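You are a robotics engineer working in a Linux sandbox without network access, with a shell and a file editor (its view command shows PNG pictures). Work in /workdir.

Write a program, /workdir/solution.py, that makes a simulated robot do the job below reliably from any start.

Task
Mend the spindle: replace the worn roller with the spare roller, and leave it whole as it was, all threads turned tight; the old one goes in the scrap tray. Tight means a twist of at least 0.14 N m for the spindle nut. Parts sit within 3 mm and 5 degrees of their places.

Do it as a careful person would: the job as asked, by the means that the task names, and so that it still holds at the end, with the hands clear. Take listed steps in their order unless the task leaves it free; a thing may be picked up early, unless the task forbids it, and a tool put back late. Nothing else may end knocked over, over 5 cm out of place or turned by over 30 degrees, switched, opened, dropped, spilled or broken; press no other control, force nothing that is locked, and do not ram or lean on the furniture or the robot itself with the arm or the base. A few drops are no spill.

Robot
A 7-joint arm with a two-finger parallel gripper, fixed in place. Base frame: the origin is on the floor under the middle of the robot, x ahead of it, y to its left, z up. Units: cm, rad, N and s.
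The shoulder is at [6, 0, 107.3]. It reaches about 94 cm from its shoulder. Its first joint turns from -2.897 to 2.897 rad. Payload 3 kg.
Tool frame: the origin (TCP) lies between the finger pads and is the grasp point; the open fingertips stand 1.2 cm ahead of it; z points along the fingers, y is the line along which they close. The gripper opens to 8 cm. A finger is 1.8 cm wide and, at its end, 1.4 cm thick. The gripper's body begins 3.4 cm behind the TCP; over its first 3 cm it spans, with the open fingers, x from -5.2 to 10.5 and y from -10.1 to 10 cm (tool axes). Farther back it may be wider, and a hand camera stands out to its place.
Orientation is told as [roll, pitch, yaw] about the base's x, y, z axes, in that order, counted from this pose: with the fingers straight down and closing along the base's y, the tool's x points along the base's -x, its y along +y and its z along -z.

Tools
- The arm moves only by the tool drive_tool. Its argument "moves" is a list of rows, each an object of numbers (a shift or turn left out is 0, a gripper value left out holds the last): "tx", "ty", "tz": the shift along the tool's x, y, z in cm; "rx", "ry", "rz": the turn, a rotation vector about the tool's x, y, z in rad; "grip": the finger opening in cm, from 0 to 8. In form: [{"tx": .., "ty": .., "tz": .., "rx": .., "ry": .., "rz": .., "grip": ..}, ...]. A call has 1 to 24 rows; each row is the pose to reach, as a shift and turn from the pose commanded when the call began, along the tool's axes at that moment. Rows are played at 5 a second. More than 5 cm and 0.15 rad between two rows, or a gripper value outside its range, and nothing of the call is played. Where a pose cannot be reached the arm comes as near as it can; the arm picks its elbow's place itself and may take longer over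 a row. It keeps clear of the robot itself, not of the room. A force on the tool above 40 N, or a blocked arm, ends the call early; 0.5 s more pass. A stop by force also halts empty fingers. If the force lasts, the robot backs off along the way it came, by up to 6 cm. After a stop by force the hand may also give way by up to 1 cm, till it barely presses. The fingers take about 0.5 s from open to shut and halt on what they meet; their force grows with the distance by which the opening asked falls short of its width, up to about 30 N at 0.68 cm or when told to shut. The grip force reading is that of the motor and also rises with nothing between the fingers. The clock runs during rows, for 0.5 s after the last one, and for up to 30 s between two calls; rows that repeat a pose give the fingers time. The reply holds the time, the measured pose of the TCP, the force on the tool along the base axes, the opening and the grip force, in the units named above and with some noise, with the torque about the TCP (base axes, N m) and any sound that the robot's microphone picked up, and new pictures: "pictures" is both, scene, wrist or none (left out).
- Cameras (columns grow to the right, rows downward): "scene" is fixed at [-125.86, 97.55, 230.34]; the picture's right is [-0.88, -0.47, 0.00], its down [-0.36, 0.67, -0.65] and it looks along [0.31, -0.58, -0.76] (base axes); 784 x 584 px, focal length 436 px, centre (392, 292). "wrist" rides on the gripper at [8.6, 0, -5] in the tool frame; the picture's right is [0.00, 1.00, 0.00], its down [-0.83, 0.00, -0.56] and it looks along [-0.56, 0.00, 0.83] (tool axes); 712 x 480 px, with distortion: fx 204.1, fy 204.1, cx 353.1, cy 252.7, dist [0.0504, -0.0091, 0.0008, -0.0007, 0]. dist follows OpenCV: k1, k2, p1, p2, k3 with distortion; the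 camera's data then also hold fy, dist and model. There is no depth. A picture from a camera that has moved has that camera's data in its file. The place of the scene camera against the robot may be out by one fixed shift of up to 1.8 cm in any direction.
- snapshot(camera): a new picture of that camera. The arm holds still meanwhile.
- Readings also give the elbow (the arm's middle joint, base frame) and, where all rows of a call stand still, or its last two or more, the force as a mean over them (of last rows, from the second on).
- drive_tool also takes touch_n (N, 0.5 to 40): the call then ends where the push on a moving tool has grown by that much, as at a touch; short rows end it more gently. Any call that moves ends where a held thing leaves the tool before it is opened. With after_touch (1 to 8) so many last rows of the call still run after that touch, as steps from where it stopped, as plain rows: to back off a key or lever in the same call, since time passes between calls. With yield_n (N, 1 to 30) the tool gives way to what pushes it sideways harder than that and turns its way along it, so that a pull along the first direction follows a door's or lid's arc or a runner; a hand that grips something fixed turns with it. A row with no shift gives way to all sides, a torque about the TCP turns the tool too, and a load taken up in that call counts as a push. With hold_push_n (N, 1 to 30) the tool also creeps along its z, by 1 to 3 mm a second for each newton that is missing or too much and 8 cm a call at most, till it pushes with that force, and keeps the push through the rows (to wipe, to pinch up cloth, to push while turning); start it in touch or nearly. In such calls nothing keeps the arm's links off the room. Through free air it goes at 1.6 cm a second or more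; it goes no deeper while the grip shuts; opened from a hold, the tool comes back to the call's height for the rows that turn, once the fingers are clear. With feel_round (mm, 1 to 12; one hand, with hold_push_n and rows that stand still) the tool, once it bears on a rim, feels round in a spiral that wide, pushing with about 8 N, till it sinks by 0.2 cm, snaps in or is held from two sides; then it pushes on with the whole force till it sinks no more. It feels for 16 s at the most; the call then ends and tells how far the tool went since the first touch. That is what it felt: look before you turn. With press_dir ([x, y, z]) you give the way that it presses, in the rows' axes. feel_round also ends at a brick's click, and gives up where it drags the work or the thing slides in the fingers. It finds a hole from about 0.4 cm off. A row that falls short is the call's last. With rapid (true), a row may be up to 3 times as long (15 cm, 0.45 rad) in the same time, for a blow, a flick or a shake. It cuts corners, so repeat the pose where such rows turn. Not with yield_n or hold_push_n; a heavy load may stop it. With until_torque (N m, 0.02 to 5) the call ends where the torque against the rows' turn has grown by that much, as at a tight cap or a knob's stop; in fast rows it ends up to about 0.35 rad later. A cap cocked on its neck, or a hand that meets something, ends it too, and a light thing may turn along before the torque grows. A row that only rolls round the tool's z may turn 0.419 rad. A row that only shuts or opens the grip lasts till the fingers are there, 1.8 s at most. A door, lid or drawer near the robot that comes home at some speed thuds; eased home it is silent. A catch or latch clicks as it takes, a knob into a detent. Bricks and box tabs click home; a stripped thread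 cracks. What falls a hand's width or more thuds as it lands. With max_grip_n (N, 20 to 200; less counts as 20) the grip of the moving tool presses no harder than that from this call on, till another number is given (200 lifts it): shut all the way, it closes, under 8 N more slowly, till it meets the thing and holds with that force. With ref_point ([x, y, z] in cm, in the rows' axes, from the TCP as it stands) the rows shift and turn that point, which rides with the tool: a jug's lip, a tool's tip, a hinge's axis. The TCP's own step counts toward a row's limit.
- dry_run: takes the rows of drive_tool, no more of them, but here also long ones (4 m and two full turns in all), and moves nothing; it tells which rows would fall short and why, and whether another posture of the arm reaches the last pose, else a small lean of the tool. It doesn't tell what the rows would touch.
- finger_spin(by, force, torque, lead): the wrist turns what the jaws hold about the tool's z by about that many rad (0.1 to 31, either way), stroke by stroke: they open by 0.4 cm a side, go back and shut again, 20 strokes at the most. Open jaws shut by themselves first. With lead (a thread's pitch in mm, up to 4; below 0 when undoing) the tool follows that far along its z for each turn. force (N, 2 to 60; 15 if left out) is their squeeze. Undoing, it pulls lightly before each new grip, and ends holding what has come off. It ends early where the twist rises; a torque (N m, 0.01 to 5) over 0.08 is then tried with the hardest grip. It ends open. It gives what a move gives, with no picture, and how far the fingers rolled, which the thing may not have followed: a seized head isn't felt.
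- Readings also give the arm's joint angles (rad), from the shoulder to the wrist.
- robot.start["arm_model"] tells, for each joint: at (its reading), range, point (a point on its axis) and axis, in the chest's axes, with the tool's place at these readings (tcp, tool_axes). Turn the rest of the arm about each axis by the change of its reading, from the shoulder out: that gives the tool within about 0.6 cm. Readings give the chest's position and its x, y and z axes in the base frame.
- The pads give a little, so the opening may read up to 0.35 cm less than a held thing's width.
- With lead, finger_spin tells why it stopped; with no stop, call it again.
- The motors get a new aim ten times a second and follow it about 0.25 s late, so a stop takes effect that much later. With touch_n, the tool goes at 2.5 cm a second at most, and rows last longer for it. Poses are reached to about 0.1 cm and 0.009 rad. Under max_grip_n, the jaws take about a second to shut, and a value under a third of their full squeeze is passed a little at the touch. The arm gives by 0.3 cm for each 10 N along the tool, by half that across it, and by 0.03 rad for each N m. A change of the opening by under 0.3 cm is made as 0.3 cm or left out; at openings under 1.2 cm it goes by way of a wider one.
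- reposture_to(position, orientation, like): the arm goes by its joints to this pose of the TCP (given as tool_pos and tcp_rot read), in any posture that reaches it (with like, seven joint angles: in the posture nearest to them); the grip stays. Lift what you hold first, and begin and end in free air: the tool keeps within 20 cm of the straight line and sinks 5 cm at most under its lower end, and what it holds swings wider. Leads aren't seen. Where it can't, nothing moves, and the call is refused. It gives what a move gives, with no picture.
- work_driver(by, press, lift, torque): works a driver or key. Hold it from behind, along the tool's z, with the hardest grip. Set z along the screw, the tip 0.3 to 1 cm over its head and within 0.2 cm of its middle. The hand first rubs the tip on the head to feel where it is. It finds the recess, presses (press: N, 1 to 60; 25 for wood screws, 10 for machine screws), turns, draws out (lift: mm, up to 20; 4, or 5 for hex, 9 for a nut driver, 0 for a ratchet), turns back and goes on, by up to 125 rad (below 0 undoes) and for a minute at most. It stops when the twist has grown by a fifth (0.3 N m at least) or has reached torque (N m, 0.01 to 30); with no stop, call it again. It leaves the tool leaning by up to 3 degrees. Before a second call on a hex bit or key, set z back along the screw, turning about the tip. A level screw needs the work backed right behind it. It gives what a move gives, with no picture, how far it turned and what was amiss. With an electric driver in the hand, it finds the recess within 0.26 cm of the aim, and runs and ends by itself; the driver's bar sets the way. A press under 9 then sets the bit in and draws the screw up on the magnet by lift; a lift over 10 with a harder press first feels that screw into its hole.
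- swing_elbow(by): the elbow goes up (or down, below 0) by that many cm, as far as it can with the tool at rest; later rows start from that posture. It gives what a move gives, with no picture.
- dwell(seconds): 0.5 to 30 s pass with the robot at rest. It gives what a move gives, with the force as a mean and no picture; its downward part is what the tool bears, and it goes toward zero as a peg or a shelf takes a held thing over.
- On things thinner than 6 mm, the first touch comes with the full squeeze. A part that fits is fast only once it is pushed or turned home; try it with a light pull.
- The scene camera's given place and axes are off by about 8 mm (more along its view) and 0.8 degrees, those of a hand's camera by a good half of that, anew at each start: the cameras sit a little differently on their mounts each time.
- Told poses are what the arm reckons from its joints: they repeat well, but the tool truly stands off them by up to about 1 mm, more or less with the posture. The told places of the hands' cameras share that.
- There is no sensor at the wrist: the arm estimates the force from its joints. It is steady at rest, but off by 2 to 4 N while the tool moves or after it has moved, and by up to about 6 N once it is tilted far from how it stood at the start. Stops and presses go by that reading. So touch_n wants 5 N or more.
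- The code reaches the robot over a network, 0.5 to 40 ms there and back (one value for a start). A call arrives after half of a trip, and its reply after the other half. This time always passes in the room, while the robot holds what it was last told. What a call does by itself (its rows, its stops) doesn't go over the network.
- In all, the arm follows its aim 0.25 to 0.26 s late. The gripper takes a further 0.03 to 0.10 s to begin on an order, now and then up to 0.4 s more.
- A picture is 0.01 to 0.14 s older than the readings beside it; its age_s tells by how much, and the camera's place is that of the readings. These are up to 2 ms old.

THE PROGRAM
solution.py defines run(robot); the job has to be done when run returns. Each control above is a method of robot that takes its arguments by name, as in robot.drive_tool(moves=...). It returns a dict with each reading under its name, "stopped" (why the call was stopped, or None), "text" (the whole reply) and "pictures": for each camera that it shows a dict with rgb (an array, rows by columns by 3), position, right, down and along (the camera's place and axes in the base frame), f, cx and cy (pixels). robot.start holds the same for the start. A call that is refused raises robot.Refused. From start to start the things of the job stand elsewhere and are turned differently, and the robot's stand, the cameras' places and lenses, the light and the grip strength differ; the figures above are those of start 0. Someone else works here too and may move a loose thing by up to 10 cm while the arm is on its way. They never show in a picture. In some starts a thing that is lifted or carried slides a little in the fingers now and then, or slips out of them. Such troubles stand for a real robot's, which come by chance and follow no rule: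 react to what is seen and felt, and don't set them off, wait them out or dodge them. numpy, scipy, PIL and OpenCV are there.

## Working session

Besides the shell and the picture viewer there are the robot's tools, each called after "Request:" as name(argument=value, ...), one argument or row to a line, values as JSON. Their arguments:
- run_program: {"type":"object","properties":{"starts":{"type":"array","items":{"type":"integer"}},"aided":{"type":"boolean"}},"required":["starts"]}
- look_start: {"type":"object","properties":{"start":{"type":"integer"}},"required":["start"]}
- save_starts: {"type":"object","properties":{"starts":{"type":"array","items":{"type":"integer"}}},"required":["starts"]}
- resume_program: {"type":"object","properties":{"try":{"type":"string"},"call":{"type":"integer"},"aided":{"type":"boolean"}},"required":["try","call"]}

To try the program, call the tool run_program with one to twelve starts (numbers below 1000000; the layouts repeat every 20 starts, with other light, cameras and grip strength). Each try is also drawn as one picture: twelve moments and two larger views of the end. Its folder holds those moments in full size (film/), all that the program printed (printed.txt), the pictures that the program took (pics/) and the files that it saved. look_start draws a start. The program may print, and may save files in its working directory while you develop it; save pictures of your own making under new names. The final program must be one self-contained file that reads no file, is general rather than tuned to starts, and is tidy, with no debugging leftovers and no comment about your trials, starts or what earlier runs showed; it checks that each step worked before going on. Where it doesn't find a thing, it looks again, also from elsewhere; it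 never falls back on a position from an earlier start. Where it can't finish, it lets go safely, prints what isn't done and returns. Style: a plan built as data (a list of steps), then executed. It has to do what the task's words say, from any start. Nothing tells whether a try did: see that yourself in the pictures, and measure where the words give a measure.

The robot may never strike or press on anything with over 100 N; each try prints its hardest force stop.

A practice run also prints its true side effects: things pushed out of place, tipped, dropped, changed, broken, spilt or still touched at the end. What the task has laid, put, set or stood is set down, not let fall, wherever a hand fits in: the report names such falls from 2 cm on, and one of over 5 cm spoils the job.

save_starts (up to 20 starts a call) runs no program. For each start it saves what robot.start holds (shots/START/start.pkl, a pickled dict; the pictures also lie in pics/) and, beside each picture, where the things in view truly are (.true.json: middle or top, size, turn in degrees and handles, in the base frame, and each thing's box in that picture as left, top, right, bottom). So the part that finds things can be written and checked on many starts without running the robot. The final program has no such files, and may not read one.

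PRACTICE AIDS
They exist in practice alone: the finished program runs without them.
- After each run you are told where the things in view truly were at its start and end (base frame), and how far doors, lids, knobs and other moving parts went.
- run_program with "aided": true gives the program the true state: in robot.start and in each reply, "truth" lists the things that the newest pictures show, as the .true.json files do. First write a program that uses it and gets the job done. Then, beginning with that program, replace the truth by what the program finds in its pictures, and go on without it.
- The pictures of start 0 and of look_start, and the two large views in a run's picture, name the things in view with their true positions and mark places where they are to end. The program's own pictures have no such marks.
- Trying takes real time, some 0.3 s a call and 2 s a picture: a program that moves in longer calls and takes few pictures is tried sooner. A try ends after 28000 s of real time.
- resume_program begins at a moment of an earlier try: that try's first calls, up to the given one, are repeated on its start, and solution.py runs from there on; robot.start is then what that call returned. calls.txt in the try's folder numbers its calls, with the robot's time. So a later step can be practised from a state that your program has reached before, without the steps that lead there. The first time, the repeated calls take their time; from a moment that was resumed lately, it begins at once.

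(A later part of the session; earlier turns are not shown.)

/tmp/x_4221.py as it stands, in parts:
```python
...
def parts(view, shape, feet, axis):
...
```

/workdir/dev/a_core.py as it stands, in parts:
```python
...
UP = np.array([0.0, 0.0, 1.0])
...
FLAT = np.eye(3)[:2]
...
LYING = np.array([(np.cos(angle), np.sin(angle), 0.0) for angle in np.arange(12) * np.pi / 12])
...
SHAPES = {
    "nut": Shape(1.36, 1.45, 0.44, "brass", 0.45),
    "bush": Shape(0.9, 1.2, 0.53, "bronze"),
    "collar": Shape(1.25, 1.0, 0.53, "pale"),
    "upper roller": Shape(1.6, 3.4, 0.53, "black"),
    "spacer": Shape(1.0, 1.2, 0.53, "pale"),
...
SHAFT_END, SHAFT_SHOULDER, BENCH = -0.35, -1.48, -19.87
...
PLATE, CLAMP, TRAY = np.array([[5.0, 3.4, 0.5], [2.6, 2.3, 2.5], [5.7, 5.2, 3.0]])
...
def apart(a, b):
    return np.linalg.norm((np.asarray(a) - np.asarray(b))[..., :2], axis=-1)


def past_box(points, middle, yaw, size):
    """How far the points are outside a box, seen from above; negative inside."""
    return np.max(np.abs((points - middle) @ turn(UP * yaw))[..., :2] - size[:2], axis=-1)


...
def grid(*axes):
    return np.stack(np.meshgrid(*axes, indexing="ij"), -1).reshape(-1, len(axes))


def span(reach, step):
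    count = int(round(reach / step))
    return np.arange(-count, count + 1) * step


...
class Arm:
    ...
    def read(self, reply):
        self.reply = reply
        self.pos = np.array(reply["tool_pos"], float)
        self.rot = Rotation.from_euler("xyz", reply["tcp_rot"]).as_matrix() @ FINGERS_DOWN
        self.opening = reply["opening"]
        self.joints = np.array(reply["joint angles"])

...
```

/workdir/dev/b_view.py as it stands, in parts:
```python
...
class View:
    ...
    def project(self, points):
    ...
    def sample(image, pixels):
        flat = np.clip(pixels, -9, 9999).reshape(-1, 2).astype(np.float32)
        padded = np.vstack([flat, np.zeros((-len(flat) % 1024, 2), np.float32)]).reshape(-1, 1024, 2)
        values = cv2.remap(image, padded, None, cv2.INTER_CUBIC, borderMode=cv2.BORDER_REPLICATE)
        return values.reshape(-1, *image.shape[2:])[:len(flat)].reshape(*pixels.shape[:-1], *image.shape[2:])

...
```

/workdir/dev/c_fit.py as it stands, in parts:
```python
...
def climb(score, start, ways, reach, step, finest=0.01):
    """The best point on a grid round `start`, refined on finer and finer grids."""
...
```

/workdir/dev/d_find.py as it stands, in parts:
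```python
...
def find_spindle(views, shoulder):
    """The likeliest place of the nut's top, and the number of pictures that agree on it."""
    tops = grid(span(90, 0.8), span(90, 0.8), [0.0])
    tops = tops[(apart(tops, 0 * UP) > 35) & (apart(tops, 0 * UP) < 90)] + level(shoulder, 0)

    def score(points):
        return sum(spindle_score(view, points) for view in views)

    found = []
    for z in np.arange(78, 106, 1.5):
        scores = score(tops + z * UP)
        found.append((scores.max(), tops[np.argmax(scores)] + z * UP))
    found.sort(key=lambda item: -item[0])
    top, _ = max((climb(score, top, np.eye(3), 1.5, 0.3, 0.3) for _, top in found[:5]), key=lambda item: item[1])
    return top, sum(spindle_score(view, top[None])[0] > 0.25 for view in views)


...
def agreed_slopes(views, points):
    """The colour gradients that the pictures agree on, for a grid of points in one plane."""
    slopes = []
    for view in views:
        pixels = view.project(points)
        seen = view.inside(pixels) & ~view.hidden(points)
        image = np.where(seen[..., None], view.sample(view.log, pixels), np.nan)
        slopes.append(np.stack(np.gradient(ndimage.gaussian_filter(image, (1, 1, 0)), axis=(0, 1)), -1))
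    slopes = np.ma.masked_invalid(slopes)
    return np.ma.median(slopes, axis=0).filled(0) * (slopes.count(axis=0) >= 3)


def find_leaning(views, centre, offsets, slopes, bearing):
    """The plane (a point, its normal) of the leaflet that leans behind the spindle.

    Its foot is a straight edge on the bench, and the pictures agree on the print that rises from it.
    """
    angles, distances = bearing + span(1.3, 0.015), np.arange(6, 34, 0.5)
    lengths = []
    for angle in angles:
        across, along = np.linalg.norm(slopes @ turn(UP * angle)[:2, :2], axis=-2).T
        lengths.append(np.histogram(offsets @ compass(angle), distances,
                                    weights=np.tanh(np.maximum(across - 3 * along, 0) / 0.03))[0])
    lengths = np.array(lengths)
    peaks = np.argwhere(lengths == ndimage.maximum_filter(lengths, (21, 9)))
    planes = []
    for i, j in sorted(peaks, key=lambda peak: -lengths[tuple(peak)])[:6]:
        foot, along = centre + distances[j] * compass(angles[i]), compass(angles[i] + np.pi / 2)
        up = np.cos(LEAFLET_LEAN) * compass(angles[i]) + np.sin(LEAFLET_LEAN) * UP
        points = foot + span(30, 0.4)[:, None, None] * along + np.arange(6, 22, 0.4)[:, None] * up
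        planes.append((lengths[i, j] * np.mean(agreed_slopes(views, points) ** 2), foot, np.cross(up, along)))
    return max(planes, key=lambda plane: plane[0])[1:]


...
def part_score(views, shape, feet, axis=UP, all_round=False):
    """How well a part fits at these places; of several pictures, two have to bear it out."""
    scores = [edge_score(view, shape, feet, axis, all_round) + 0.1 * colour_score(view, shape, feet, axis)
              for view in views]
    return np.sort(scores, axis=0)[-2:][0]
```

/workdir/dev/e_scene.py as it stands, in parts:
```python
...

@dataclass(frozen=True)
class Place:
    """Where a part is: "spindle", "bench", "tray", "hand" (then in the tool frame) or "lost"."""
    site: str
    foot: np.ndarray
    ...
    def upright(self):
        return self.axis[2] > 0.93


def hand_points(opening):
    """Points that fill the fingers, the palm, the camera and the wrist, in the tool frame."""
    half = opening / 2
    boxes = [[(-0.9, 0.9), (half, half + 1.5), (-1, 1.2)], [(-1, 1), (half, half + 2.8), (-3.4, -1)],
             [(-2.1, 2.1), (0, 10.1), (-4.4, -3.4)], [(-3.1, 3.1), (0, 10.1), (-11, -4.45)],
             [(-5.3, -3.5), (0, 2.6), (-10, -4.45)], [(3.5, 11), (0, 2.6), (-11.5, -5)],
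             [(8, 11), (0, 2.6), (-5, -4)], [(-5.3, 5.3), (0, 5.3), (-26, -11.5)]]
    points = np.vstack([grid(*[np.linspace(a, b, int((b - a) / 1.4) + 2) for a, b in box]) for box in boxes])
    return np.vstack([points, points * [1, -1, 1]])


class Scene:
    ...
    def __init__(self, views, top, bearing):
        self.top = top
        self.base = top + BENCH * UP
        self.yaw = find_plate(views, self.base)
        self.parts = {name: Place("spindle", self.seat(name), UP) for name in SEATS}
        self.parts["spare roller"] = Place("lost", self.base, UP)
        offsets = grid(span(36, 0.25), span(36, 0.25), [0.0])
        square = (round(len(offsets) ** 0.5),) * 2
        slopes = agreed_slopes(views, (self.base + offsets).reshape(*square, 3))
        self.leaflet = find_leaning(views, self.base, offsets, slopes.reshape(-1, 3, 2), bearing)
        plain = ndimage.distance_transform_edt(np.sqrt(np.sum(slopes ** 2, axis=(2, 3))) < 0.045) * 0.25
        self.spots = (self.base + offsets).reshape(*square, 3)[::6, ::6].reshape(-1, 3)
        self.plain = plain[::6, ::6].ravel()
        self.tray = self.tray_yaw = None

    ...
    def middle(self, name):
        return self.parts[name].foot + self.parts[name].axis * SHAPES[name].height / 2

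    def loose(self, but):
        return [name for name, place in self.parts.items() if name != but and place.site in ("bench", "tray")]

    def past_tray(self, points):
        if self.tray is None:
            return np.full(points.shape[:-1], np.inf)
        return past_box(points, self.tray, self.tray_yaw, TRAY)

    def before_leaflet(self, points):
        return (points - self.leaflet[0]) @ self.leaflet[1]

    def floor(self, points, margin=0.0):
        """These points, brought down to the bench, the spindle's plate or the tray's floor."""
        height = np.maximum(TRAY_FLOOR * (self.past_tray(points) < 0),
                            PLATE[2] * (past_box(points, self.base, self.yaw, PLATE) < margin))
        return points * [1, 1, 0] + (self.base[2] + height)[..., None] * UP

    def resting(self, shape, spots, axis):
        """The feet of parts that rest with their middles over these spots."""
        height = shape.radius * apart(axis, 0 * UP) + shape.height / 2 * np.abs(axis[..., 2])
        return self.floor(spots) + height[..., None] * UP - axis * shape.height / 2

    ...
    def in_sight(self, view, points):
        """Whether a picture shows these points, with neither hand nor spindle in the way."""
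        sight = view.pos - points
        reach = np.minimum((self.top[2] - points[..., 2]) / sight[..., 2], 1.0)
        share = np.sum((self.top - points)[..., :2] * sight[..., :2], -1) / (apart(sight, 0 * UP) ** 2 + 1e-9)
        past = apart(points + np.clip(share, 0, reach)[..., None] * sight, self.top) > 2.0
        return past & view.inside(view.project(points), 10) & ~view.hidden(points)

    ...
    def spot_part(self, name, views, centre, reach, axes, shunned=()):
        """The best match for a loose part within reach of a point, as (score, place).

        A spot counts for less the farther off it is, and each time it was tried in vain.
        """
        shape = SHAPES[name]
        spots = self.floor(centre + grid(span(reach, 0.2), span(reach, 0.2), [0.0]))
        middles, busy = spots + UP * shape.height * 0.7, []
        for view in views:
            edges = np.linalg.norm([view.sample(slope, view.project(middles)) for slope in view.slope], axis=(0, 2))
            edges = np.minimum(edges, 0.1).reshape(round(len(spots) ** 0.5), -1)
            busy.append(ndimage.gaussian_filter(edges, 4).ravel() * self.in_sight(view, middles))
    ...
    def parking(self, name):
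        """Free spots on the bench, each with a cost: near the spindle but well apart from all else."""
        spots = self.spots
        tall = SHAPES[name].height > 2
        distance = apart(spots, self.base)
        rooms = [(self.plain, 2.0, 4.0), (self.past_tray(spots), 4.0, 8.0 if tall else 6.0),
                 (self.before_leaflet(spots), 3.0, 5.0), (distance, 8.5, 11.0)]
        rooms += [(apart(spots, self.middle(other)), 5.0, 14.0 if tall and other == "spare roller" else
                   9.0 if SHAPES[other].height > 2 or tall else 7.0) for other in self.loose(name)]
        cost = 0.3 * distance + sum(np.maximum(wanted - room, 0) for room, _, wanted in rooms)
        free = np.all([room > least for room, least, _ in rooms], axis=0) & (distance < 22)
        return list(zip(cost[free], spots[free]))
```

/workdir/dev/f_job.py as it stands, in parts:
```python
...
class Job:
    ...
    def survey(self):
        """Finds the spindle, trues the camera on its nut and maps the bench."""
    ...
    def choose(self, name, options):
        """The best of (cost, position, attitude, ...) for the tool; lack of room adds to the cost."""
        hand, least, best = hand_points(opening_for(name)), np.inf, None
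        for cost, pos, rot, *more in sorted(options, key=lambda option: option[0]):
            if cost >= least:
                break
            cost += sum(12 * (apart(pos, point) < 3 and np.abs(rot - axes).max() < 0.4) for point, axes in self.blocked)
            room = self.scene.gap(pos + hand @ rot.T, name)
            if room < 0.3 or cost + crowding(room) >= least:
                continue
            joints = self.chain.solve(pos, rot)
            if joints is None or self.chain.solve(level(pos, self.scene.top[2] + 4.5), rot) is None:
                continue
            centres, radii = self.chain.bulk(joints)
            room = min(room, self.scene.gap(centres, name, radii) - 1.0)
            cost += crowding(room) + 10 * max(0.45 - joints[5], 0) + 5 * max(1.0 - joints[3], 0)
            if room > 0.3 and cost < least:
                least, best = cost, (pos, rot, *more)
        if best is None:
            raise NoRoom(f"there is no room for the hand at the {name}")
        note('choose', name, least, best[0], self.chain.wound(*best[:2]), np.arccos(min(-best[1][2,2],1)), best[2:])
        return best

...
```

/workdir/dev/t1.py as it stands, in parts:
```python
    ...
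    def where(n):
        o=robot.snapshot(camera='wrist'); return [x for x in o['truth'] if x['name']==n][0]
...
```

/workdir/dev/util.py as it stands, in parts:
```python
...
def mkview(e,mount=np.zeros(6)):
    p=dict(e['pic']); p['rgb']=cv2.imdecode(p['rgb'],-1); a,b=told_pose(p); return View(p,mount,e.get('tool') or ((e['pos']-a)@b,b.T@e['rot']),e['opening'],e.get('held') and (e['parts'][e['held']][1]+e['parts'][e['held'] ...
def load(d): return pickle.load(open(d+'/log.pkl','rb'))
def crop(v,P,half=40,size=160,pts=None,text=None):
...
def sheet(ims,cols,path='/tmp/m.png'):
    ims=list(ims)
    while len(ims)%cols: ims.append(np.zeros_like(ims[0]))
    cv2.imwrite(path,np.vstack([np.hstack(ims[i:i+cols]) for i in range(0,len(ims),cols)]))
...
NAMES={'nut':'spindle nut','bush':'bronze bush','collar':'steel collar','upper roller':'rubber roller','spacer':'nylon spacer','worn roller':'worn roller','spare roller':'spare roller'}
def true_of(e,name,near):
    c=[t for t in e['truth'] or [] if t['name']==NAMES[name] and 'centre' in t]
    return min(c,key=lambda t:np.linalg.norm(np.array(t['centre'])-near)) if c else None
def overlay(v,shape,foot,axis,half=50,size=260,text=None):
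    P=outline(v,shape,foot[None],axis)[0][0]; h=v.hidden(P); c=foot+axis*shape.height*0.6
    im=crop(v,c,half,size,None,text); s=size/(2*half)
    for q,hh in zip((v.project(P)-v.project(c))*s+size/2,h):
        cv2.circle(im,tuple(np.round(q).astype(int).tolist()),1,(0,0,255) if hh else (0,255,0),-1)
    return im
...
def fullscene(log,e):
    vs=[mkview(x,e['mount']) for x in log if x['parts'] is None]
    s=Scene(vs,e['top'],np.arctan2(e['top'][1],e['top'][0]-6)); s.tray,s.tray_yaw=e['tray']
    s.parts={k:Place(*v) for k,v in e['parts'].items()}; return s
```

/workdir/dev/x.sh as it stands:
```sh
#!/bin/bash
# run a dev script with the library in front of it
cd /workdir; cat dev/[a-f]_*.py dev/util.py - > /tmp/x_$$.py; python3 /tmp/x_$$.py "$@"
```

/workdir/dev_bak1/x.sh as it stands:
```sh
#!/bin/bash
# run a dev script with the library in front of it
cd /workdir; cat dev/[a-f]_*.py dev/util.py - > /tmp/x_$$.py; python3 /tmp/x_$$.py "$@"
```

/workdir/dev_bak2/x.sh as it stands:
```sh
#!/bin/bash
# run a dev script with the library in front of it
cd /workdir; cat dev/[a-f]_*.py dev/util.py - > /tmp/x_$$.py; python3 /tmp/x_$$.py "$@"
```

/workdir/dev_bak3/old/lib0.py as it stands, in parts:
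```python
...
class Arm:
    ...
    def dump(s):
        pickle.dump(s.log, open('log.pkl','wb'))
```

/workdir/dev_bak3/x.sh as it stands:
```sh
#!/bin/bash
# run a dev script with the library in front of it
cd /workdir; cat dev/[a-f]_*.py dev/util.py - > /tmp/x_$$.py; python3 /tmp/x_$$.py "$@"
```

```bash
cd /workdir; for s in 2 3 4 5 6 10 11 16 17 19; do echo "== $s"; grep "TROUBLE\|FORCED\|search\|held thing left" runs/019_start$s/notes.txt | sed 's/EVENT drive_tool//; s/the commanded.*one//; s/there is no room for the hand at the/NOROOM/' | cut -c1-130 | head -34; done
```

```text
== 2
c71 p13 t269 FORCED nut [-0.82 0.32 1.41]
c102 p18 t317 FORCED bush [9.00 -6.75 1.40]
c110 p21 t323 search bush 0.631 [7.97 63.59 73.96] [0.00 0.00 1.00]
c120 p22 t349 FORCED collar [-13.13 -2.63 1.40]
c128 p25 t356 search collar 0.651 [-12.51 67.69 73.96] [0.00 0.00 1.00]
c173 p34 t473 FORCED worn roller [-0.92 -10.87 -3.51]
c181 p37 t480 search worn roller 0.607 [-5.87 58.96 75.96] [0.97 0.26 0.00]
c181 p37 t480 TROUBLE worn roller NOROOM worn roller
c225 p42 t575 FORCED spacer [-0.00 -0.01 0.26]
c263 p47 t634 FORCED upper roller [-15.06 -11.95 -5.69]
c271 p50 t641 search upper roller 0.687 [-15.23 58.34 73.96] [0.00 0.00 1.00]
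c306 p55 t710 FORCED collar [-12.38 -2.64 1.40]
c314 p58 t718 search collar 0.671 [-12.44 67.63 73.96] [0.00 0.00 1.00]
c368 p66 t820 FORCED nut [-12.01 4.61 -9.23]
c376 p69 t828 search nut 0.677 [-12.21 74.81 73.96] [0.00 0.00 1.00]
== 3
c75 p17 t294 FORCED nut [-3.62 -3.01 1.41]
c85 p20 t303 search nut 0.666 [58.93 28.58 74.02] [0.00 0.00 1.00]
c93 p21 t325  stopped in row 8: the held thing left the tool;  [60.76 20.42 96.76] ['heard: thud']
c101 p24 t332 search bush 0.656 [60.90 19.38 74.02] [0.00 0.00 1.00]
c108 p25 t354 FORCED collar [-0.00 13.13 1.40]
c118 p28 t363 search collar 0.723 [67.81 50.28 74.02] [0.00 0.00 1.00]
c128 p29 t387 FORCED upper roller [-8.43 -3.75 1.41]
c137 p32 t395 search upper roller 0.743 [55.23 31.34 74.02] [0.00 0.00 1.00]
c165 p36 t461 FORCED worn roller [0.03 0.07 1.40]
c174 p40 t468 search worn roller 0.322 [63.51 37.58 76.12] [-0.71 0.71 0.00]
c174 p40 t468 TROUBLE worn roller NOROOM worn roller
c180 p43 t481 search worn roller 0.228 [58.91 35.21 76.12] [0.71 0.71 0.00]
c182 p44 t491 search worn roller 0.316 [61.76 35.54 76.12] [-0.71 0.71 0.00]
c182 p44 t491 TROUBLE worn roller NOROOM worn roller
c188 p47 t505 search worn roller 0.247 [58.64 35.37 76.12] [0.71 0.71 0.00]
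c190 p48 t515 search worn roller 0.246 [66.23 33.41 76.12] [0.71 0.71 0.00]
c192 p49 t526 search worn roller 0.228 [65.82 30.34 76.12] [-0.71 0.71 0.00]
c192 p49 t526 TROUBLE worn roller NOROOM worn roller
c198 p52 t538 search worn roller 0.279 [63.24 30.56 76.12] [0.71 0.71 0.00]
c198 p52 t538 TROUBLE worn roller NOROOM worn roller
== 4
c62 p13 t265 FORCED nut [1.23 -2.78 1.40]
c72 p16 t275 search nut 0.677 [68.03 37.59 73.85] [0.00 0.00 1.00]
c98 p20 t329 FORCED collar [4.29 -8.58 1.39]
c108 p23 t338 search collar 0.740 [68.04 34.01 73.85] [0.00 0.00 1.00]
c117 p24 t361 FORCED upper roller [-0.03 -0.00 0.90]
c143 p29 t412 FORCED spacer [-13.51 -3.12 1.40]
c153 p32 t422 search spacer 0.779 [50.61 39.65 73.85] [0.00 0.00 1.00]
c161 p33 t450 FORCED worn roller [-10.22 10.64 1.39]
c168 p36 t456 search worn roller 0.392 [39.04 56.28 75.45] [-0.97 0.26 0.00]
c181 p38 t487 TROUBLE worn roller NOROOM worn roller
c181 p38 t487 TROUBLE worn roller NOROOM worn roller
c181 p38 t487 TROUBLE worn roller NOROOM worn roller
c181 p38 t487 TROUBLE worn roller NOROOM worn roller
c181 p38 t487 TROUBLE worn roller NOROOM worn roller
c181 p38 t487 TROUBLE worn roller NOROOM worn roller
c181 p38 t487 TROUBLE worn roller NOROOM worn roller
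c181 p38 t487 TROUBLE worn roller NOROOM worn roller
== 5
c97 p19 t332 FORCED bush [1.50 -11.99 1.40]
c105 p22 t339 search bush 0.658 [41.56 48.70 74.02] [0.00 0.00 1.00]
c111 p23 t358 FORCED collar [0.00 0.01 0.94]
c153 p31 t445 FORCED spacer [-5.98 -16.57 1.40]
c161 p34 t451 search spacer 0.573 [32.42 52.24 75.02] [-0.71 0.71 0.00]
c174 p36 t484 TROUBLE spacer NOROOM spacer
c174 p36 t484 TROUBLE spacer NOROOM spacer
c174 p36 t484 TROUBLE spacer NOROOM spacer
c174 p36 t484 TROUBLE spacer NOROOM spacer
c174 p36 t484 TROUBLE spacer NOROOM spacer
c174 p36 t484 TROUBLE spacer NOROOM spacer
c174 p36 t484 TROUBLE spacer NOROOM spacer
c174 p36 t484 TROUBLE spacer NOROOM spacer
== 6
c67 p13 t266 FORCED nut [-0.65 -4.97 1.41]
c77 p16 t276 search nut 0.625 [18.88 61.15 73.99] [0.00 0.00 1.00]
c89 p18 t303 FORCED bush [5.99 -13.50 -2.47]
c97 p21 t310 search bush 0.652 [25.98 56.67 73.99] [0.00 0.00 1.00]
c125 p26 t378 FORCED upper roller [15.05 -11.97 -0.54]
c133 p29 t384 search upper roller 0.678 [34.97 58.00 73.99] [0.00 0.00 1.00]
c158 p33 t446 FORCED worn roller [0.00 0.03 0.43]
c227 p44 t561 FORCED spacer [-0.00 0.00 0.55]
c265 p52 t616 search upper roller 0.702 [41.08 53.60 73.99] [0.00 0.00 1.00]
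c278 p54 t645 FORCED upper roller [21.15 -16.53 -6.87]
c286 p57 t652 search upper roller 0.683 [41.03 53.88 73.99] [0.00 0.00 1.00]
c321 p62 t721 FORCED collar [-0.94 -1.49 1.40]
c331 p66 t728 search collar 0.231 [20.20 67.04 75.74] [0.00 1.00 0.00]
c333 p67 t739 search collar 0.303 [54.72 85.39 75.24] [0.00 1.00 0.00]
c333 p67 t739 TROUBLE collar NOROOM collar
c339 p70 t752 search collar 0.348 [54.12 62.82 75.24] [0.00 1.00 0.00]
c347 p72 t779 TROUBLE collar something is in the way
c363 p74 t817 TROUBLE collar the arm met something
c374 p76 t846 TROUBLE collar something is in the way
c387 p78 t881 TROUBLE collar the arm met something
c398 p80 t912 TROUBLE collar something is in the way
c406 p82 t928 TROUBLE collar a pose is out of reach
c419 p84 t959 TROUBLE collar the arm met something
c434 p86 t993 TROUBLE collar the arm met something
== 10
c65 p13 t266 FORCED nut [2.69 -6.24 1.40]
c77 p16 t277 search nut 0.682 [39.26 49.20 74.07] [0.00 0.00 1.00]
c93 p20 t311 FORCED bush [-7.49 -8.99 -2.49]
c103 p23 t320 search bush 0.655 [28.04 47.86 74.07] [0.00 0.00 1.00]
c113 p24 t344 FORCED collar [-7.75 -1.67 1.40]
c121 p27 t351 search collar 0.723 [28.70 55.23 74.07] [0.00 0.00 1.00]
c145 p31 t409 FORCED spacer [1.50 -15.00 1.40]
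c153 p34 t415 search spacer 0.789 [37.50 42.27 74.07] [0.00 0.00 1.00]
c188 p41 t486 FORCED spare roller [14.63 -11.87 -2.15]
c195 p44 t492 search spare roller 0.687 [50.17 44.90 74.07] [0.00 0.00 1.00]
c231 p49 t563 FORCED spacer [1.97 -14.54 -5.69]
c239 p52 t569 search spacer 0.790 [37.70 42.19 74.07] [0.00 0.00 1.00]
c340 p67 t768 FORCED bush [-1.24 -1.49 1.40]
c352 p71 t778 search bush 0.263 [31.13 66.66 75.37] [-0.50 0.87 0.00]
c354 p72 t788 search bush 0.260 [62.02 35.09 74.97] [0.71 0.71 0.00]
c354 p72 t788 TROUBLE bush NOROOM bush
c360 p75 t801 search bush 0.164 [19.00 67.81 75.37] [-0.87 0.50 0.00]
c362 p76 t811 search bush 0.268 [23.77 72.99 75.37] [0.50 0.87 0.00]
c362 p76 t811 TROUBLE bush NOROOM bush
c368 p79 t825 search bush 0.215 [19.16 67.30 75.37] [-0.50 0.87 0.00]
c370 p80 t836 search bush 0.156 [19.14 67.81 75.37] [-0.87 0.50 0.00]
c372 p81 t849 search bush 0.222 [24.37 61.45 75.37] [1.00 0.00 0.00]
c374 p82 t861 search bush 0.210 [25.73 61.51 75.37] [-0.71 0.71 0.00]
c376 p83 t873 search bush 0.210 [25.73 61.51 75.37] [-0.71 0.71 0.00]
c376 p83 t873 TROUBLE bush NOROOM bush
c382 p86 t889 search bush 0.211 [18.68 67.57 75.37] [0.50 0.87 0.00]
c384 p87 t900 search bush 0.190 [18.84 67.57 75.37] [0.00 1.00 0.00]
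c386 p88 t910 search bush 0.260 [18.00 67.60 75.37] [0.50 0.87 0.00]
c386 p88 t910 TROUBLE bush NOROOM bush
== 11
c70 p13 t271 FORCED nut [7.80 -6.51 1.40]
c80 p16 t280 search nut 0.720 [36.09 50.51 74.05] [0.00 0.00 1.00]
c90 p17 t306 FORCED bush [8.34 -4.20 1.40]
c98 p20 t312 search bush 0.545 [36.21 52.98 74.05] [0.00 0.00 1.00]
c140 p28 t412 FORCED spacer [-13.51 -3.00 -6.39]
c150 p31 t420 search spacer 0.781 [15.05 53.94 74.05] [0.00 0.00 1.00]
c165 p33 t454 FORCED worn roller [-10.68 10.73 -1.84]
c173 p36 t461 search worn roller 0.582 [14.67 64.13 76.05] [0.71 0.71 0.00]
c183 p38 t490 TROUBLE worn roller NOROOM worn roller
c183 p38 t490 TROUBLE worn roller NOROOM worn roller
c183 p38 t490 TROUBLE worn roller NOROOM worn roller
c183 p38 t490 TROUBLE worn roller NOROOM worn roller
c184 p38 t497 FORCED worn roller [5.37 -16.29 2.66]
c192 p41 t503 search worn roller 0.508 [27.01 39.45 74.05] [0.00 0.00 1.00]
== 16
c85 p17 t312 FORCED bush [6.00 -9.01 -6.36]
c95 p20 t323 search bush 0.631 [59.19 51.30 74.01] [0.00 0.00 1.00]
c101 p21 t342 FORCED collar [-0.01 -0.01 0.47]
c246 p46 t641 FORCED upper roller [-1.96 0.00 1.40]
c257 p50 t651 search upper roller 0.211 [52.49 55.56 76.11] [0.87 0.50 0.00]
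c259 p51 t662 search upper roller 0.188 [50.65 57.07 76.11] [0.50 0.87 0.00]
c261 p52 t671 search upper roller 0.217 [52.95 55.21 76.11] [0.71 0.71 0.00]
c263 p53 t681 search upper roller 0.278 [52.80 55.31 76.11] [0.71 0.71 0.00]
c263 p53 t681 TROUBLE upper roller NOROOM upper roller
c269 p56 t694 search upper roller 0.224 [55.35 55.11 76.11] [-0.50 0.87 0.00]
c271 p57 t704 search upper roller 0.224 [55.35 55.11 76.11] [-0.50 0.87 0.00]
c273 p58 t715 search upper roller 0.197 [52.86 55.67 76.11] [0.71 0.71 0.00]
c275 p59 t725 search upper roller 0.201 [52.89 55.64 76.11] [0.71 0.71 0.00]
c277 p60 t736 search upper roller 0.272 [55.96 55.52 76.11] [-0.71 0.71 0.00]
c277 p60 t736 TROUBLE upper roller NOROOM upper roller
c283 p63 t749 search upper roller 0.296 [35.14 71.73 75.61] [0.71 0.71 0.00]
c297 p68 t784 search upper roller 0.227 [41.92 64.52 76.01] [0.71 0.71 0.00]
c299 p69 t795 search upper roller 0.161 [38.36 67.61 75.61] [-0.97 0.26 0.00]
c301 p70 t807 search upper roller 0.158 [36.68 70.18 76.01] [0.71 0.71 0.00]
c303 p71 t820 search upper roller 0.156 [36.21 70.27 76.01] [0.71 0.71 0.00]
c305 p72 t832 search upper roller 0.156 [36.21 70.27 76.01] [0.71 0.71 0.00]
c305 p72 t832 TROUBLE upper roller NOROOM upper roller
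c311 p75 t848 search upper roller 0.192 [36.59 70.08 76.01] [0.71 0.71 0.00]
c313 p76 t858 search upper roller 0.222 [52.97 62.59 76.11] [-0.71 0.71 0.00]
c315 p77 t868 search upper roller 0.212 [41.66 67.93 76.01] [0.97 0.26 0.00]
c317 p78 t878 search upper roller 0.162 [36.65 70.28 76.01] [0.71 0.71 0.00]
c319 p79 t888 search upper roller 0.159 [41.69 67.92 76.01] [0.87 0.50 0.00]
c319 p79 t888 TROUBLE upper roller NOROOM upper roller
== 17
c67 p13 t268 FORCED nut [3.85 -3.23 1.42]
c77 p16 t277 search nut 0.749 [31.95 67.74 74.60] [0.00 0.00 1.00]
c84 p17 t298 FORCED bush [10.50 -6.00 1.40]
c92 p20 t304 search bush 0.653 [38.92 64.80 74.10] [0.00 0.00 1.00]
c120 p25 t371 FORCED upper roller [-16.49 -3.00 -2.47]
c128 p28 t379 search upper roller 0.683 [11.90 67.80 74.10] [0.00 0.00 1.00]
c135 p29 t407 FORCED spacer [3.59 -4.52 1.39]
c145 p32 t415 search spacer 0.618 [31.25 63.85 75.10] [0.26 0.97 0.00]
c156 p34 t448 TROUBLE spacer NOROOM spacer
c156 p34 t448 TROUBLE spacer NOROOM spacer
c156 p34 t448 TROUBLE spacer NOROOM spacer
c156 p34 t448 TROUBLE spacer NOROOM spacer
c156 p34 t448 TROUBLE spacer NOROOM spacer
c156 p34 t448 TROUBLE spacer NOROOM spacer
c156 p34 t448 TROUBLE spacer NOROOM spacer
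c156 p34 t448 TROUBLE spacer NOROOM spacer
== 19
c66 p13 t272 FORCED nut [0.79 -6.64 1.41]
c76 p16 t281 search nut 0.755 [54.21 38.07 73.99] [0.00 0.00 1.00]
c86 p17 t306 FORCED bush [-5.99 -10.50 1.40]
c96 p20 t315 search bush 0.634 [45.01 38.70 73.99] [0.00 0.00 1.00]
c106 p21 t341  stopped in row 11: the held thing left the tool;  [37.65 45.11 96.83] ['heard: thud']
c116 p24 t351 search collar 0.653 [38.80 45.78 73.99] [0.00 0.00 1.00]
c124 p25 t377 FORCED upper roller [-3.92 -0.00 1.39]
c131 p28 t383 search upper roller 0.183 [49.25 51.34 76.09] [-0.71 0.71 0.00]
c133 p29 t394 search upper roller 0.169 [49.22 51.37 76.09] [-0.71 0.71 0.00]
c135 p30 t405 search upper roller 0.222 [58.97 35.97 75.59] [0.87 0.50 0.00]
c137 p31 t416 search upper roller 0.222 [58.97 35.97 75.59] [0.87 0.50 0.00]
c139 p32 t426 search upper roller 0.246 [49.21 44.69 76.09] [0.71 0.71 0.00]
c139 p32 t426 TROUBLE upper roller NOROOM upper roller
c145 p35 t440 search upper roller 0.181 [49.29 45.10 76.09] [0.87 0.50 0.00]
c147 p36 t451 search upper roller 0.175 [51.73 44.56 76.09] [-0.50 0.87 0.00]
c149 p37 t461 search upper roller 0.159 [58.65 36.55 75.59] [0.87 0.50 0.00]
c151 p38 t472 search upper roller 0.249 [59.12 34.86 75.59] [0.50 0.87 0.00]
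c151 p38 t472 TROUBLE upper roller NOROOM upper roller
c159 p41 t487 search upper roller 0.264 [49.95 43.99 76.09] [0.71 0.71 0.00]
c161 p42 t499 search upper roller 0.163 [49.21 45.63 76.09] [0.71 0.71 0.00]
c161 p42 t499 TROUBLE upper roller NOROOM upper roller
c167 p45 t512 search upper roller 0.199 [49.36 44.96 76.09] [0.71 0.71 0.00]
c169 p46 t524 search upper roller 0.170 [51.90 44.68 76.09] [-0.50 0.87 0.00]
c171 p47 t534 search upper roller 0.287 [59.01 35.95 75.59] [0.87 0.50 0.00]
c171 p47 t534 TROUBLE upper roller NOROOM upper roller
```

```bash
cd /workdir; dev/x.sh <<'EOF'
ims=[]
log=load('runs/019_start3')['log']
e=log[40]; s=fullscene(log,e)
t=true_of(e,'worn roller',s.base); print(t)
c=np.array(t['centre'])
vs=[mkview(log[i],log[i]['mount']) for i in (38,39,40,44,47,48,49)]
sh=SHAPES['worn roller']
for v in vs:
    best=max(((climb(lambda p: part_score([v],sh,s.resting(sh,p,a),a,True),c,FLAT,0.6,0.1),a) for a in LYING),key=lambda x:x[0][1])
    print(best, s.in_sight(v,c))
    ims.append(overlay(v,sh,s.resting(sh,best[0][0],best[1]),best[1],40,200))
for d,i,name in (('019_start4',36,'worn roller'),('019_start4',38,'worn roller'),('019_start5',34,'spacer'),('019_start5',36,'spacer'),('019_start17',32,'spacer'),('019_start17',34,'spacer'),('019_start2',37,'worn roller')):
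    log=load('runs/'+d)['log']; e=log[i]; v=mkview(e,e['mount']); t=true_of(e,name,e['top']+BENCH*UP+np.array([0,-8,0])); print(d,i,e['tag'],t and t['centre'],e['parts'][name])
    ims.append(crop(v,t['centre'],45,200))
sheet(ims,7)
EOF
for s in 4 5 17; do grep -A8 "search \(worn\|spacer\) " runs/019_start$s/notes.txt | tail -9 | cut -c1-190; done
```

```text
{'name': 'worn roller', 'centre': [48.4, 32.2, 75.6], 'size': [3.2, 3.2, 3.4], 'yaw': -69.0, 'tilt': 90, 'foot_top_z': [73.5, 77.7]}
((array([47.987, 31.831, 75.6  ]), np.float64(0.37458728914128303)), array([-0.259,  0.966,  0.   ])) True
((array([48.413, 32.694, 75.6  ]), np.float64(0.0972302183508873)), array([1., 0., 0.])) False
((array([47.812, 32.388, 75.6  ]), np.float64(0.27081570971718005)), array([-0.259,  0.966,  0.   ])) True
((array([49.281, 31.581, 75.6  ]), np.float64(0.19171526484201154)), array([-0.259,  0.966,  0.   ])) False
((array([47.806, 32.5  , 75.6  ]), np.float64(0.27097424065419673)), array([-0.259,  0.966,  0.   ])) True
((array([48.919, 31.463, 75.6  ]), np.float64(0.20034213936734396)), array([-0.707,  0.707,  0.   ])) False
((array([47.894, 31.613, 75.6  ]), np.float64(0.2960695517800813)), array([-0.259,  0.966,  0.   ])) True
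019_start4 36 vantages [37.6, 56.6, 75.6] ('lost', array([52.976, 53.334, 95.078]), array([0., 0., 1.]))
019_start4 38 confirm [37.6, 56.6, 75.6] ('bench', array([39.037, 56.275, 75.451]), array([-0.966,  0.259,  0.   ]))
019_start5 34 vantages [32.1, 52.7, 74.9] ('lost', array([29.43 , 47.242, 95.327]), array([0., 0., 1.]))
019_start5 36 confirm [32.1, 52.7, 74.9] ('bench', array([32.417, 52.243, 75.016]), array([-0.707,  0.707,  0.   ]))
019_start17 32 vantages [31.4, 64.5, 74.9] ('lost', array([34.34 , 63.301, 95.306]), array([0., 0., 1.]))
019_start17 34 confirm [31.4, 64.5, 74.9] ('bench', array([31.248, 63.847, 75.104]), array([0.259, 0.966, 0.   ]))
019_start2 37 vantages [-4.2, 59.3, 76.0] ('lost', array([-1.039, 59.399, 90.399]), array([0., 0., 1.]))
c168 p36 t456 search worn roller 0.392 [39.04 56.28 75.45] [-0.97 0.26 0.00]
c168 p36 t456 choose worn roller 3.469 [37.29 56.74 75.56] -1.329 0.785 (np.float64(-0.45), False)
c170 p37 t466 choose worn roller 3.469 [37.29 56.74 75.56] -1.329 0.785 (np.float64(-0.45), False)
c173 p38 t475 close worn roller 0.500 [-3.19 0.82 0.08] [0.97 -0.25 -0.02]
c173 p38 t475 choose worn roller 3.275 [37.39 56.69 75.60] -1.323 0.785 (np.float64(-0.45), False)
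c180 p38 t483 closed worn roller 3.140 34.900 [1.40 -1.40 1.60] [1.33 0.84 -0.14 1.74 -1.03 0.81 -0.82]
c181 p38 t487 TROUBLE worn roller there is no room for the hand at the worn roller
c181 p38 t487 TROUBLE worn roller there is no room for the hand at the worn roller
c181 p38 t487 TROUBLE worn roller there is no room for the hand at the worn roller
c161 p34 t451 search spacer 0.573 [32.42 52.24 75.02] [-0.71 0.71 0.00]
c161 p34 t451 choose spacer 8.136 [32.22 52.44 75.69] -1.892 0.450 (np.float64(0.87), False)
c163 p35 t464 choose spacer 8.136 [32.22 52.44 75.69] -1.892 0.450 (np.float64(0.87), False)
c166 p36 t473 close spacer 0.333 [-0.47 0.71 0.05] [0.58 -0.81 -0.04]
c166 p36 t473 choose spacer 9.342 [32.49 52.20 75.71] -2.052 0.450 (np.float64(0.87), False)
c173 p36 t480 closed spacer 1.780 40.300 [0.20 1.20 1.80] [1.17 0.65 -0.09 2.05 1.16 0.50 -2.14]
c174 p36 t484 TROUBLE spacer there is no room for the hand at the spacer
c174 p36 t484 TROUBLE spacer there is no room for the hand at the spacer
c174 p36 t484 TROUBLE spacer there is no room for the hand at the spacer
c145 p32 t415 search spacer 0.618 [31.25 63.85 75.10] [0.26 0.97 0.00]
c145 p32 t415 choose spacer 15.494 [31.34 64.20 76.28] -3.027 0.200 (np.float64(0.87), False)
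c147 p33 t430 choose spacer 15.494 [31.34 64.20 76.28] -3.027 0.200 (np.float64(0.87), False)
c150 p34 t438 close spacer 0.572 [-0.06 0.05 -0.00] [0.25 0.97 0.05]
c150 p34 t438 choose spacer 15.824 [31.28 64.25 76.31] -3.021 0.200 (np.float64(0.87), False)
c155 p34 t444 closed spacer 1.750 35.700 [-1.30 -1.10 -0.30] [1.24 0.82 -0.04 1.75 0.16 0.37 -0.25]
c156 p34 t448 TROUBLE spacer there is no room for the hand at the spacer
c156 p34 t448 TROUBLE spacer there is no room for the hand at the spacer
c156 p34 t448 TROUBLE spacer there is no room for the hand at the spacer
```

View /tmp/m.png

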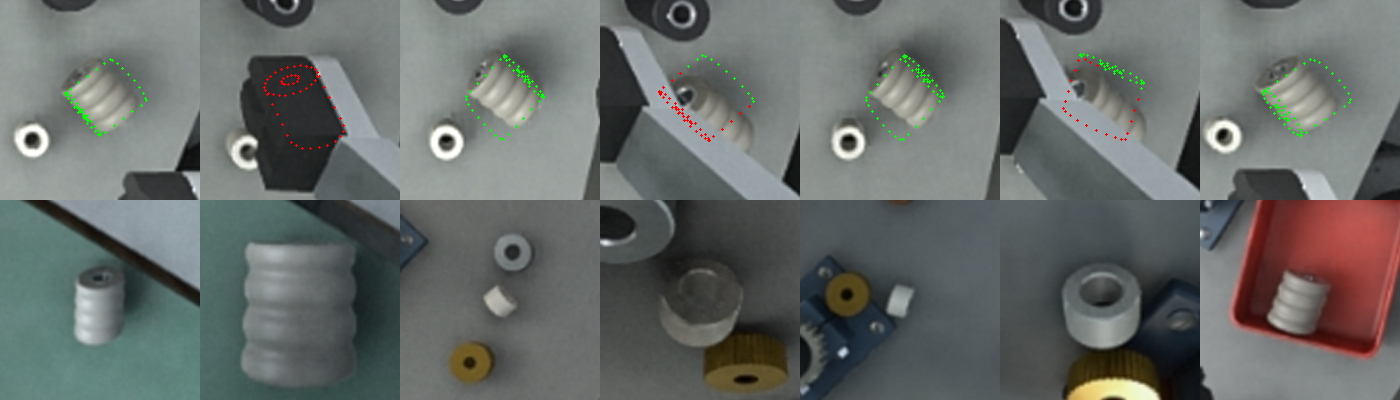

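```bash
cd /workdir; python3 - <<'EOF'
def sub(f,a,b,n=1):
    s=open(f).read(); assert s.count(a)>=1,(f,a); s=s.replace(a,b,n); open(f,'w').write(s)
def between(f,a,b,new):
    s=open(f).read(); i=s.index(a); j=s.index(b,i); open(f,'w').write(s[:i]+new+s[j:])
D,E,F='dev/d_find.py','dev/e_scene.py','dev/f_job.py'
sub(D,'''    """The colour gradients that the pictures agree on, for a grid of points in one plane."""''','''    """The colour gradients that the pictures agree on, for a grid of points in a plane; NaN if unseen."""''')
sub(D,'''    return np.ma.median(slopes, axis=0).filled(0) * (slopes.count(axis=0) >= 3)''','''    return np.where(slopes.count(axis=0) >= 3, np.ma.median(slopes, axis=0).filled(0), np.nan)''')
sub(D,'''np.mean(agreed_slopes(views, points) ** 2), foot''','''np.nansum(agreed_slopes(views, points) ** 2), foot''')
between(E,'        offsets = grid(span(36, 0.25)','        self.tray = self.tray_yaw = None','''        offsets = grid(span(MAP_REACH, MAP_STEP), span(MAP_REACH, MAP_STEP), [0.0])
        slopes = agreed_slopes(views, (self.base + offsets).reshape(round(len(offsets) ** 0.5), -1, 3))
        self.edge_distance = MAP_STEP * ndimage.distance_transform_edt(np.linalg.norm(slopes, axis=(2, 3)) < 0.045)
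        near = np.abs(offsets).max(1) <= 36
        self.leaflet = find_leaning(views, self.base, offsets[near],
                                    np.nan_to_num(slopes).reshape(-1, 3, 2)[near], bearing)
''')
sub(E,'''def hand_points(opening):''','''def hand_points(opening):''')
sub(E,'''

@dataclass(frozen=True)
class Place:''','''

MAP_REACH, MAP_STEP = 48, 0.25
WORKSPACE = 29  # farther from the spindle, parts are looked for on bare bench only


@dataclass(frozen=True)
class Place:''')
sub(E,'''        return self.axis[2] > 0.93
''','''        return self.axis[2] > 0.93

    def flipped(self, shape):
        return replace(self, foot=self.foot + shape.height * self.axis, axis=-self.axis)
''')
sub(E,'''    def past_tray(self, points):''','''    def bare(self, points):
        """How far round these points the bench was bare at the survey."""
        cells = ((points - self.base)[:, :2] + MAP_REACH) / MAP_STEP
        return ndimage.map_coordinates(self.edge_distance, cells.T, order=0)

    def past_tray(self, points):''')
between(E,'        A spot counts for less the farther off','        found = []','''        A spot counts for less if it is far off, if it was never bare, and each time it was tried in vain.
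        """
        shape = SHAPES[name]
        spots = self.floor(centre + grid(span(reach, 0.2), span(reach, 0.2), [0.0]))
        middles, busy = spots + UP * shape.height * 0.7, []
        for view in views:
            edges = np.linalg.norm([view.sample(slope, view.project(middles)) for slope in view.slope], axis=(0, 2))
            edges = np.minimum(edges, 0.1).reshape(round(len(spots) ** 0.5), -1)
            busy.append(ndimage.gaussian_filter(edges, 4).ravel() * self.in_sight(view, middles))
        bare, slim = self.bare(spots), min(shape.radius, shape.height / 2) - 0.3
        busy = np.sort(busy, axis=0)[-2:][0] * (1 + (bare > 1)) / (20 + apart(spots, centre))
        busy *= (self.before_leaflet(spots) > 0) & (past_box(spots, self.base, self.yaw, CLAMP) > slim) \\
            & (np.abs(self.past_tray(spots) + 0.2) > 0.5) & ((bare > 2.5) | (apart(spots, self.base) < WORKSPACE))
        for other in self.loose(name):
            busy *= apart(spots, self.middle(other)) > SHAPES[other].radius + slim
        best = np.argsort(-busy)[:10000]
        spots = spots[best[busy[best] > 0]]
        if not len(spots):
            return 0.0, None

        def score(points, axis):
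            doubt = (0.002 * apart(points, centre) + 0.08 * np.clip(2.0 - self.bare(points), 0, 1.5)
                     + sum(0.15 * (apart(points, spot) < 2) for spot in shunned))
            return part_score(views, shape, self.resting(shape, points, axis), axis, all_round=True) - doubt

''')
sub(E,'''        spots = self.spots
''','''        spots = self.base + grid(span(21, 1.5), span(21, 1.5), [0.0])
''')
sub(E,'(self.plain, 2.0, 4.0)','(self.bare(spots), 2.0, 4.0)')
EOF
dev/x.sh <<'EOF'
# collect the search episodes
eps=[]
for d in sorted(glob.glob('runs/019_*')+glob.glob('runs/018_*')+glob.glob('runs/017_*')):
    log=load(d)['log']; i=0
    while i<len(log):
        if log[i]['tag'] in('vantages','search'):
            j=i
            while j<len(log) and log[j]['tag']==log[i]['tag']: j+=1
            lost=[k for k,v in log[i]['parts'].items() if v[0]=='lost']
            if lost and j-i>=3: eps.append((d,i,j,lost[0]))
            i=j
        else: i+=1
print(len(eps)); pickle.dump(eps,open('/tmp/eps.pkl','wb'))
for e in eps:
    if e[2]-e[1]>3: print(e)
EOF
```

```text
48
('runs/019_start10', 69, 89, 'bush')
('runs/019_start16', 48, 64, 'upper roller')
('runs/019_start16', 66, 80, 'upper roller')
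('runs/019_start19', 26, 48, 'upper roller')
('runs/019_start3', 38, 53, 'worn roller')
('runs/019_start6', 64, 71, 'collar')
```

```bash
cd /workdir; cat > dev/t2.py <<'EOF'
eps=pickle.load(open('/tmp/eps.pkl','rb'))
k=int(sys.argv[1])
eps=sorted(eps,key=lambda e:e[1]-e[2])
for d,i,j,name in eps[:26][k::2]:
    log=load(d)['log']; s=fullscene(log,log[i]); last=s.parts[name]
    tr=[true_of(log[m],name,last.foot*[1,1,0]+75*UP) for m in range(i,j)]; tr=[t for t in tr if t and t['centre'][2]<78]
    c=np.array(tr[0]['centre']) if tr else np.zeros(3)
    out=[]; t0=time.time()
    for m in range(i+2,min(j,i+12)):
        vs=[mkview(log[q],log[q]['mount']) for q in (m-2,m-1,m)]
        sc,p=s.spot_part(name,vs,last.foot,46,[UP,*LYING])
        mid=p.foot+p.axis*SHAPES[name].height/2
        out.append(f'{sc:.2f}'+('*' if apart(mid,c)<1.3 else f'({apart(mid,s.base):.0f},{s.bare(mid[None])[0]:.1f})'))
    print(d[5:],name,c,' '.join(out),round((time.time()-t0)/len(out)),flush=True)
EOF
(dev/x.sh 0 < dev/t2.py > /tmp/o0.txt 2>&1 &  dev/x.sh 1 < dev/t2.py > /tmp/o1.txt 2>&1; wait); cat /tmp/o0.txt /tmp/o1.txt
```

```text
019_start19 upper roller [0. 0. 0.] 0.11(12,0.0) 0.13(30,3.8) 0.12(31,3.3) 0.10(26,2.4) 0.04(5,0.0) 0.08(19,0.0) 0.11(20,0.0) 0.13(21,0.2) 0.03(18,1.6) 0.05(26,2.2) 8
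019_start16 upper roller [0. 0. 0.] 0.09(12,0.0) 0.09(12,0.0) 0.09(4,0.0) 0.06(4,1.0) 0.11(4,0.0) 0.11(4,0.0) 0.12(4,0.0) 0.05(14,1.1) 0.11(4,0.0) 0.06(4,1.0) 8
019_start16 upper roller [0. 0. 0.] 0.13(11,0.0) 0.08(14,1.0) 0.08(14,1.0) 0.08(14,1.1) 0.06(16,0.9) 0.10(19,0.0) 0.08(14,1.0) 0.10(19,0.0) 0.08(14,1.0) 0.12(11,0.0) 10
018_start0 spacer [47.2 17.5 74.6] 0.79* 10
019_start10 nut [39.2 49.1 74.7] 0.67* 9
019_start10 collar [28.6 55.1 74.5] 0.66* 9
019_start10 spare roller [50.1 44.8 75.7] 0.57* 10
019_start11 nut [36.  50.4 74.7] 0.72* 9
019_start11 spacer [15.  53.8 74.6] 0.78* 9
019_start11 worn roller [26.9 39.3 75.7] 0.53* 9
019_start17 nut [32.  67.8 75.3] 0.63* 9
019_start17 upper roller [11.9 67.9 75.7] 0.68* 9
019_start19 nut [54.2 38.1 74.7] 0.76* 9
019_start10 bush [0. 0. 0.] 0.17(11,0.0) 0.13(11,0.0) 0.13(11,0.0) 0.15(20,0.0) 0.13(11,0.0) 0.15(11,0.0) 0.15(11,0.0) 0.16(11,0.0) 0.16(11,0.0) 0.15(11,0.0) 8
019_start3 worn roller [48.4 32.2 75.6] 0.22* 0.23* 0.23* 0.24* 0.20(13,7.2) 0.23(11,5.4) 0.23(15,7.8) 0.22* 0.23(11,5.6) 0.21* 8
019_start6 collar [0. 0. 0.] 0.30(19,2.0) 0.39(18,1.6) 0.44(18,1.5) 0.44(18,1.5) 0.24(19,1.9) 9
018_start12 collar [83.7  5.7 74.5] 0.73* 11
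019_start10 bush [28.  47.7 74.6] 0.65* 10
019_start10 spacer [37.4 42.2 74.6] 0.79* 10
019_start10 spacer [37.6 42.1 74.6] 0.79* 10
019_start11 bush [36.2 52.8 74.6] 0.55* 10
019_start11 worn roller [15.8 65.2 76. ] 0.51* 10
019_start16 bush [59.1 51.3 74.6] 0.63* 10
019_start17 bush [39.  64.9 74.6] 0.65* 10
019_start17 spacer [31.4 64.5 74.9] 0.52* 9
019_start19 bush [45.  38.7 74.6] 0.64* 9
```

```bash
cd /workdir; dev/x.sh <<'EOF'
ims=[]
for d,idx,name in (('019_start19',(26,27,29,33),'upper roller'),('019_start10',(69,70,71,74),'bush'),('019_start6',(64,66,67,68),'collar')):
    log=load('runs/'+d)['log']
    for i in idx:
        e=log[i]; v=mkview(e,e['mount']); im=v.rgb[:,:,::-1].astype(np.uint8).copy()
        print(d,i,[t['centre'] for t in e['truth'] if t['name']==NAMES[name]])
        if name=='upper roller': cv2.circle(im,tuple(np.round(v.project(np.array([8.5,49.9,75.7]))).astype(int).tolist()),18,(0,255,0),1)
        ims.append(cv2.resize(im,(445,300),interpolation=cv2.INTER_AREA))
sheet(ims,4)
log=load('runs/019_start6')['log']; s=fullscene(log,log[66]); vs=[mkview(log[q],log[q]['mount']) for q in (66,67,68)]
print(s.spot_part('collar',vs,s.base,46,[UP,*LYING]), {k:(v.site,v.foot) for k,v in s.parts.items()})
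EOF
```

```text
019_start19 26 [[49.6, 49.6, 79.3], [8.5, 49.9, 75.7]]
019_start19 27 [[49.6, 49.6, 79.3], [8.5, 49.9, 75.7]]
019_start19 29 [[49.6, 49.6, 79.3], [8.5, 49.9, 75.7]]
019_start19 33 [[49.6, 49.6, 79.3], [8.5, 49.9, 75.7]]
019_start10 69 []
019_start10 70 []
019_start10 71 []
019_start10 74 []
019_start6 64 []
019_start6 66 []
019_start6 67 []
019_start6 68 []
(np.float64(0.4352384445554342), Place(site='tray', foot=array([38.31 , 71.576, 74.391]), axis=array([0., 0., 1.]), heading=None, fell=False)) {'nut': ('bench', array([18.883, 61.149, 73.991])), 'bush': ('bench', array([25.985, 56.668, 73.991])), 'collar': ('lost', array([20.042, 70.158, 95.271])), 'upper roller': ('spindle', array([20.01 , 70.189, 86.791])), 'spacer': ('spindle', array([20.01 , 70.189, 85.591])), 'worn roller': ('tray', array([36.783, 72.401, 74.391])), 'spare roller': ('spindle', array([20.01 , 70.189, 82.191]))}
```

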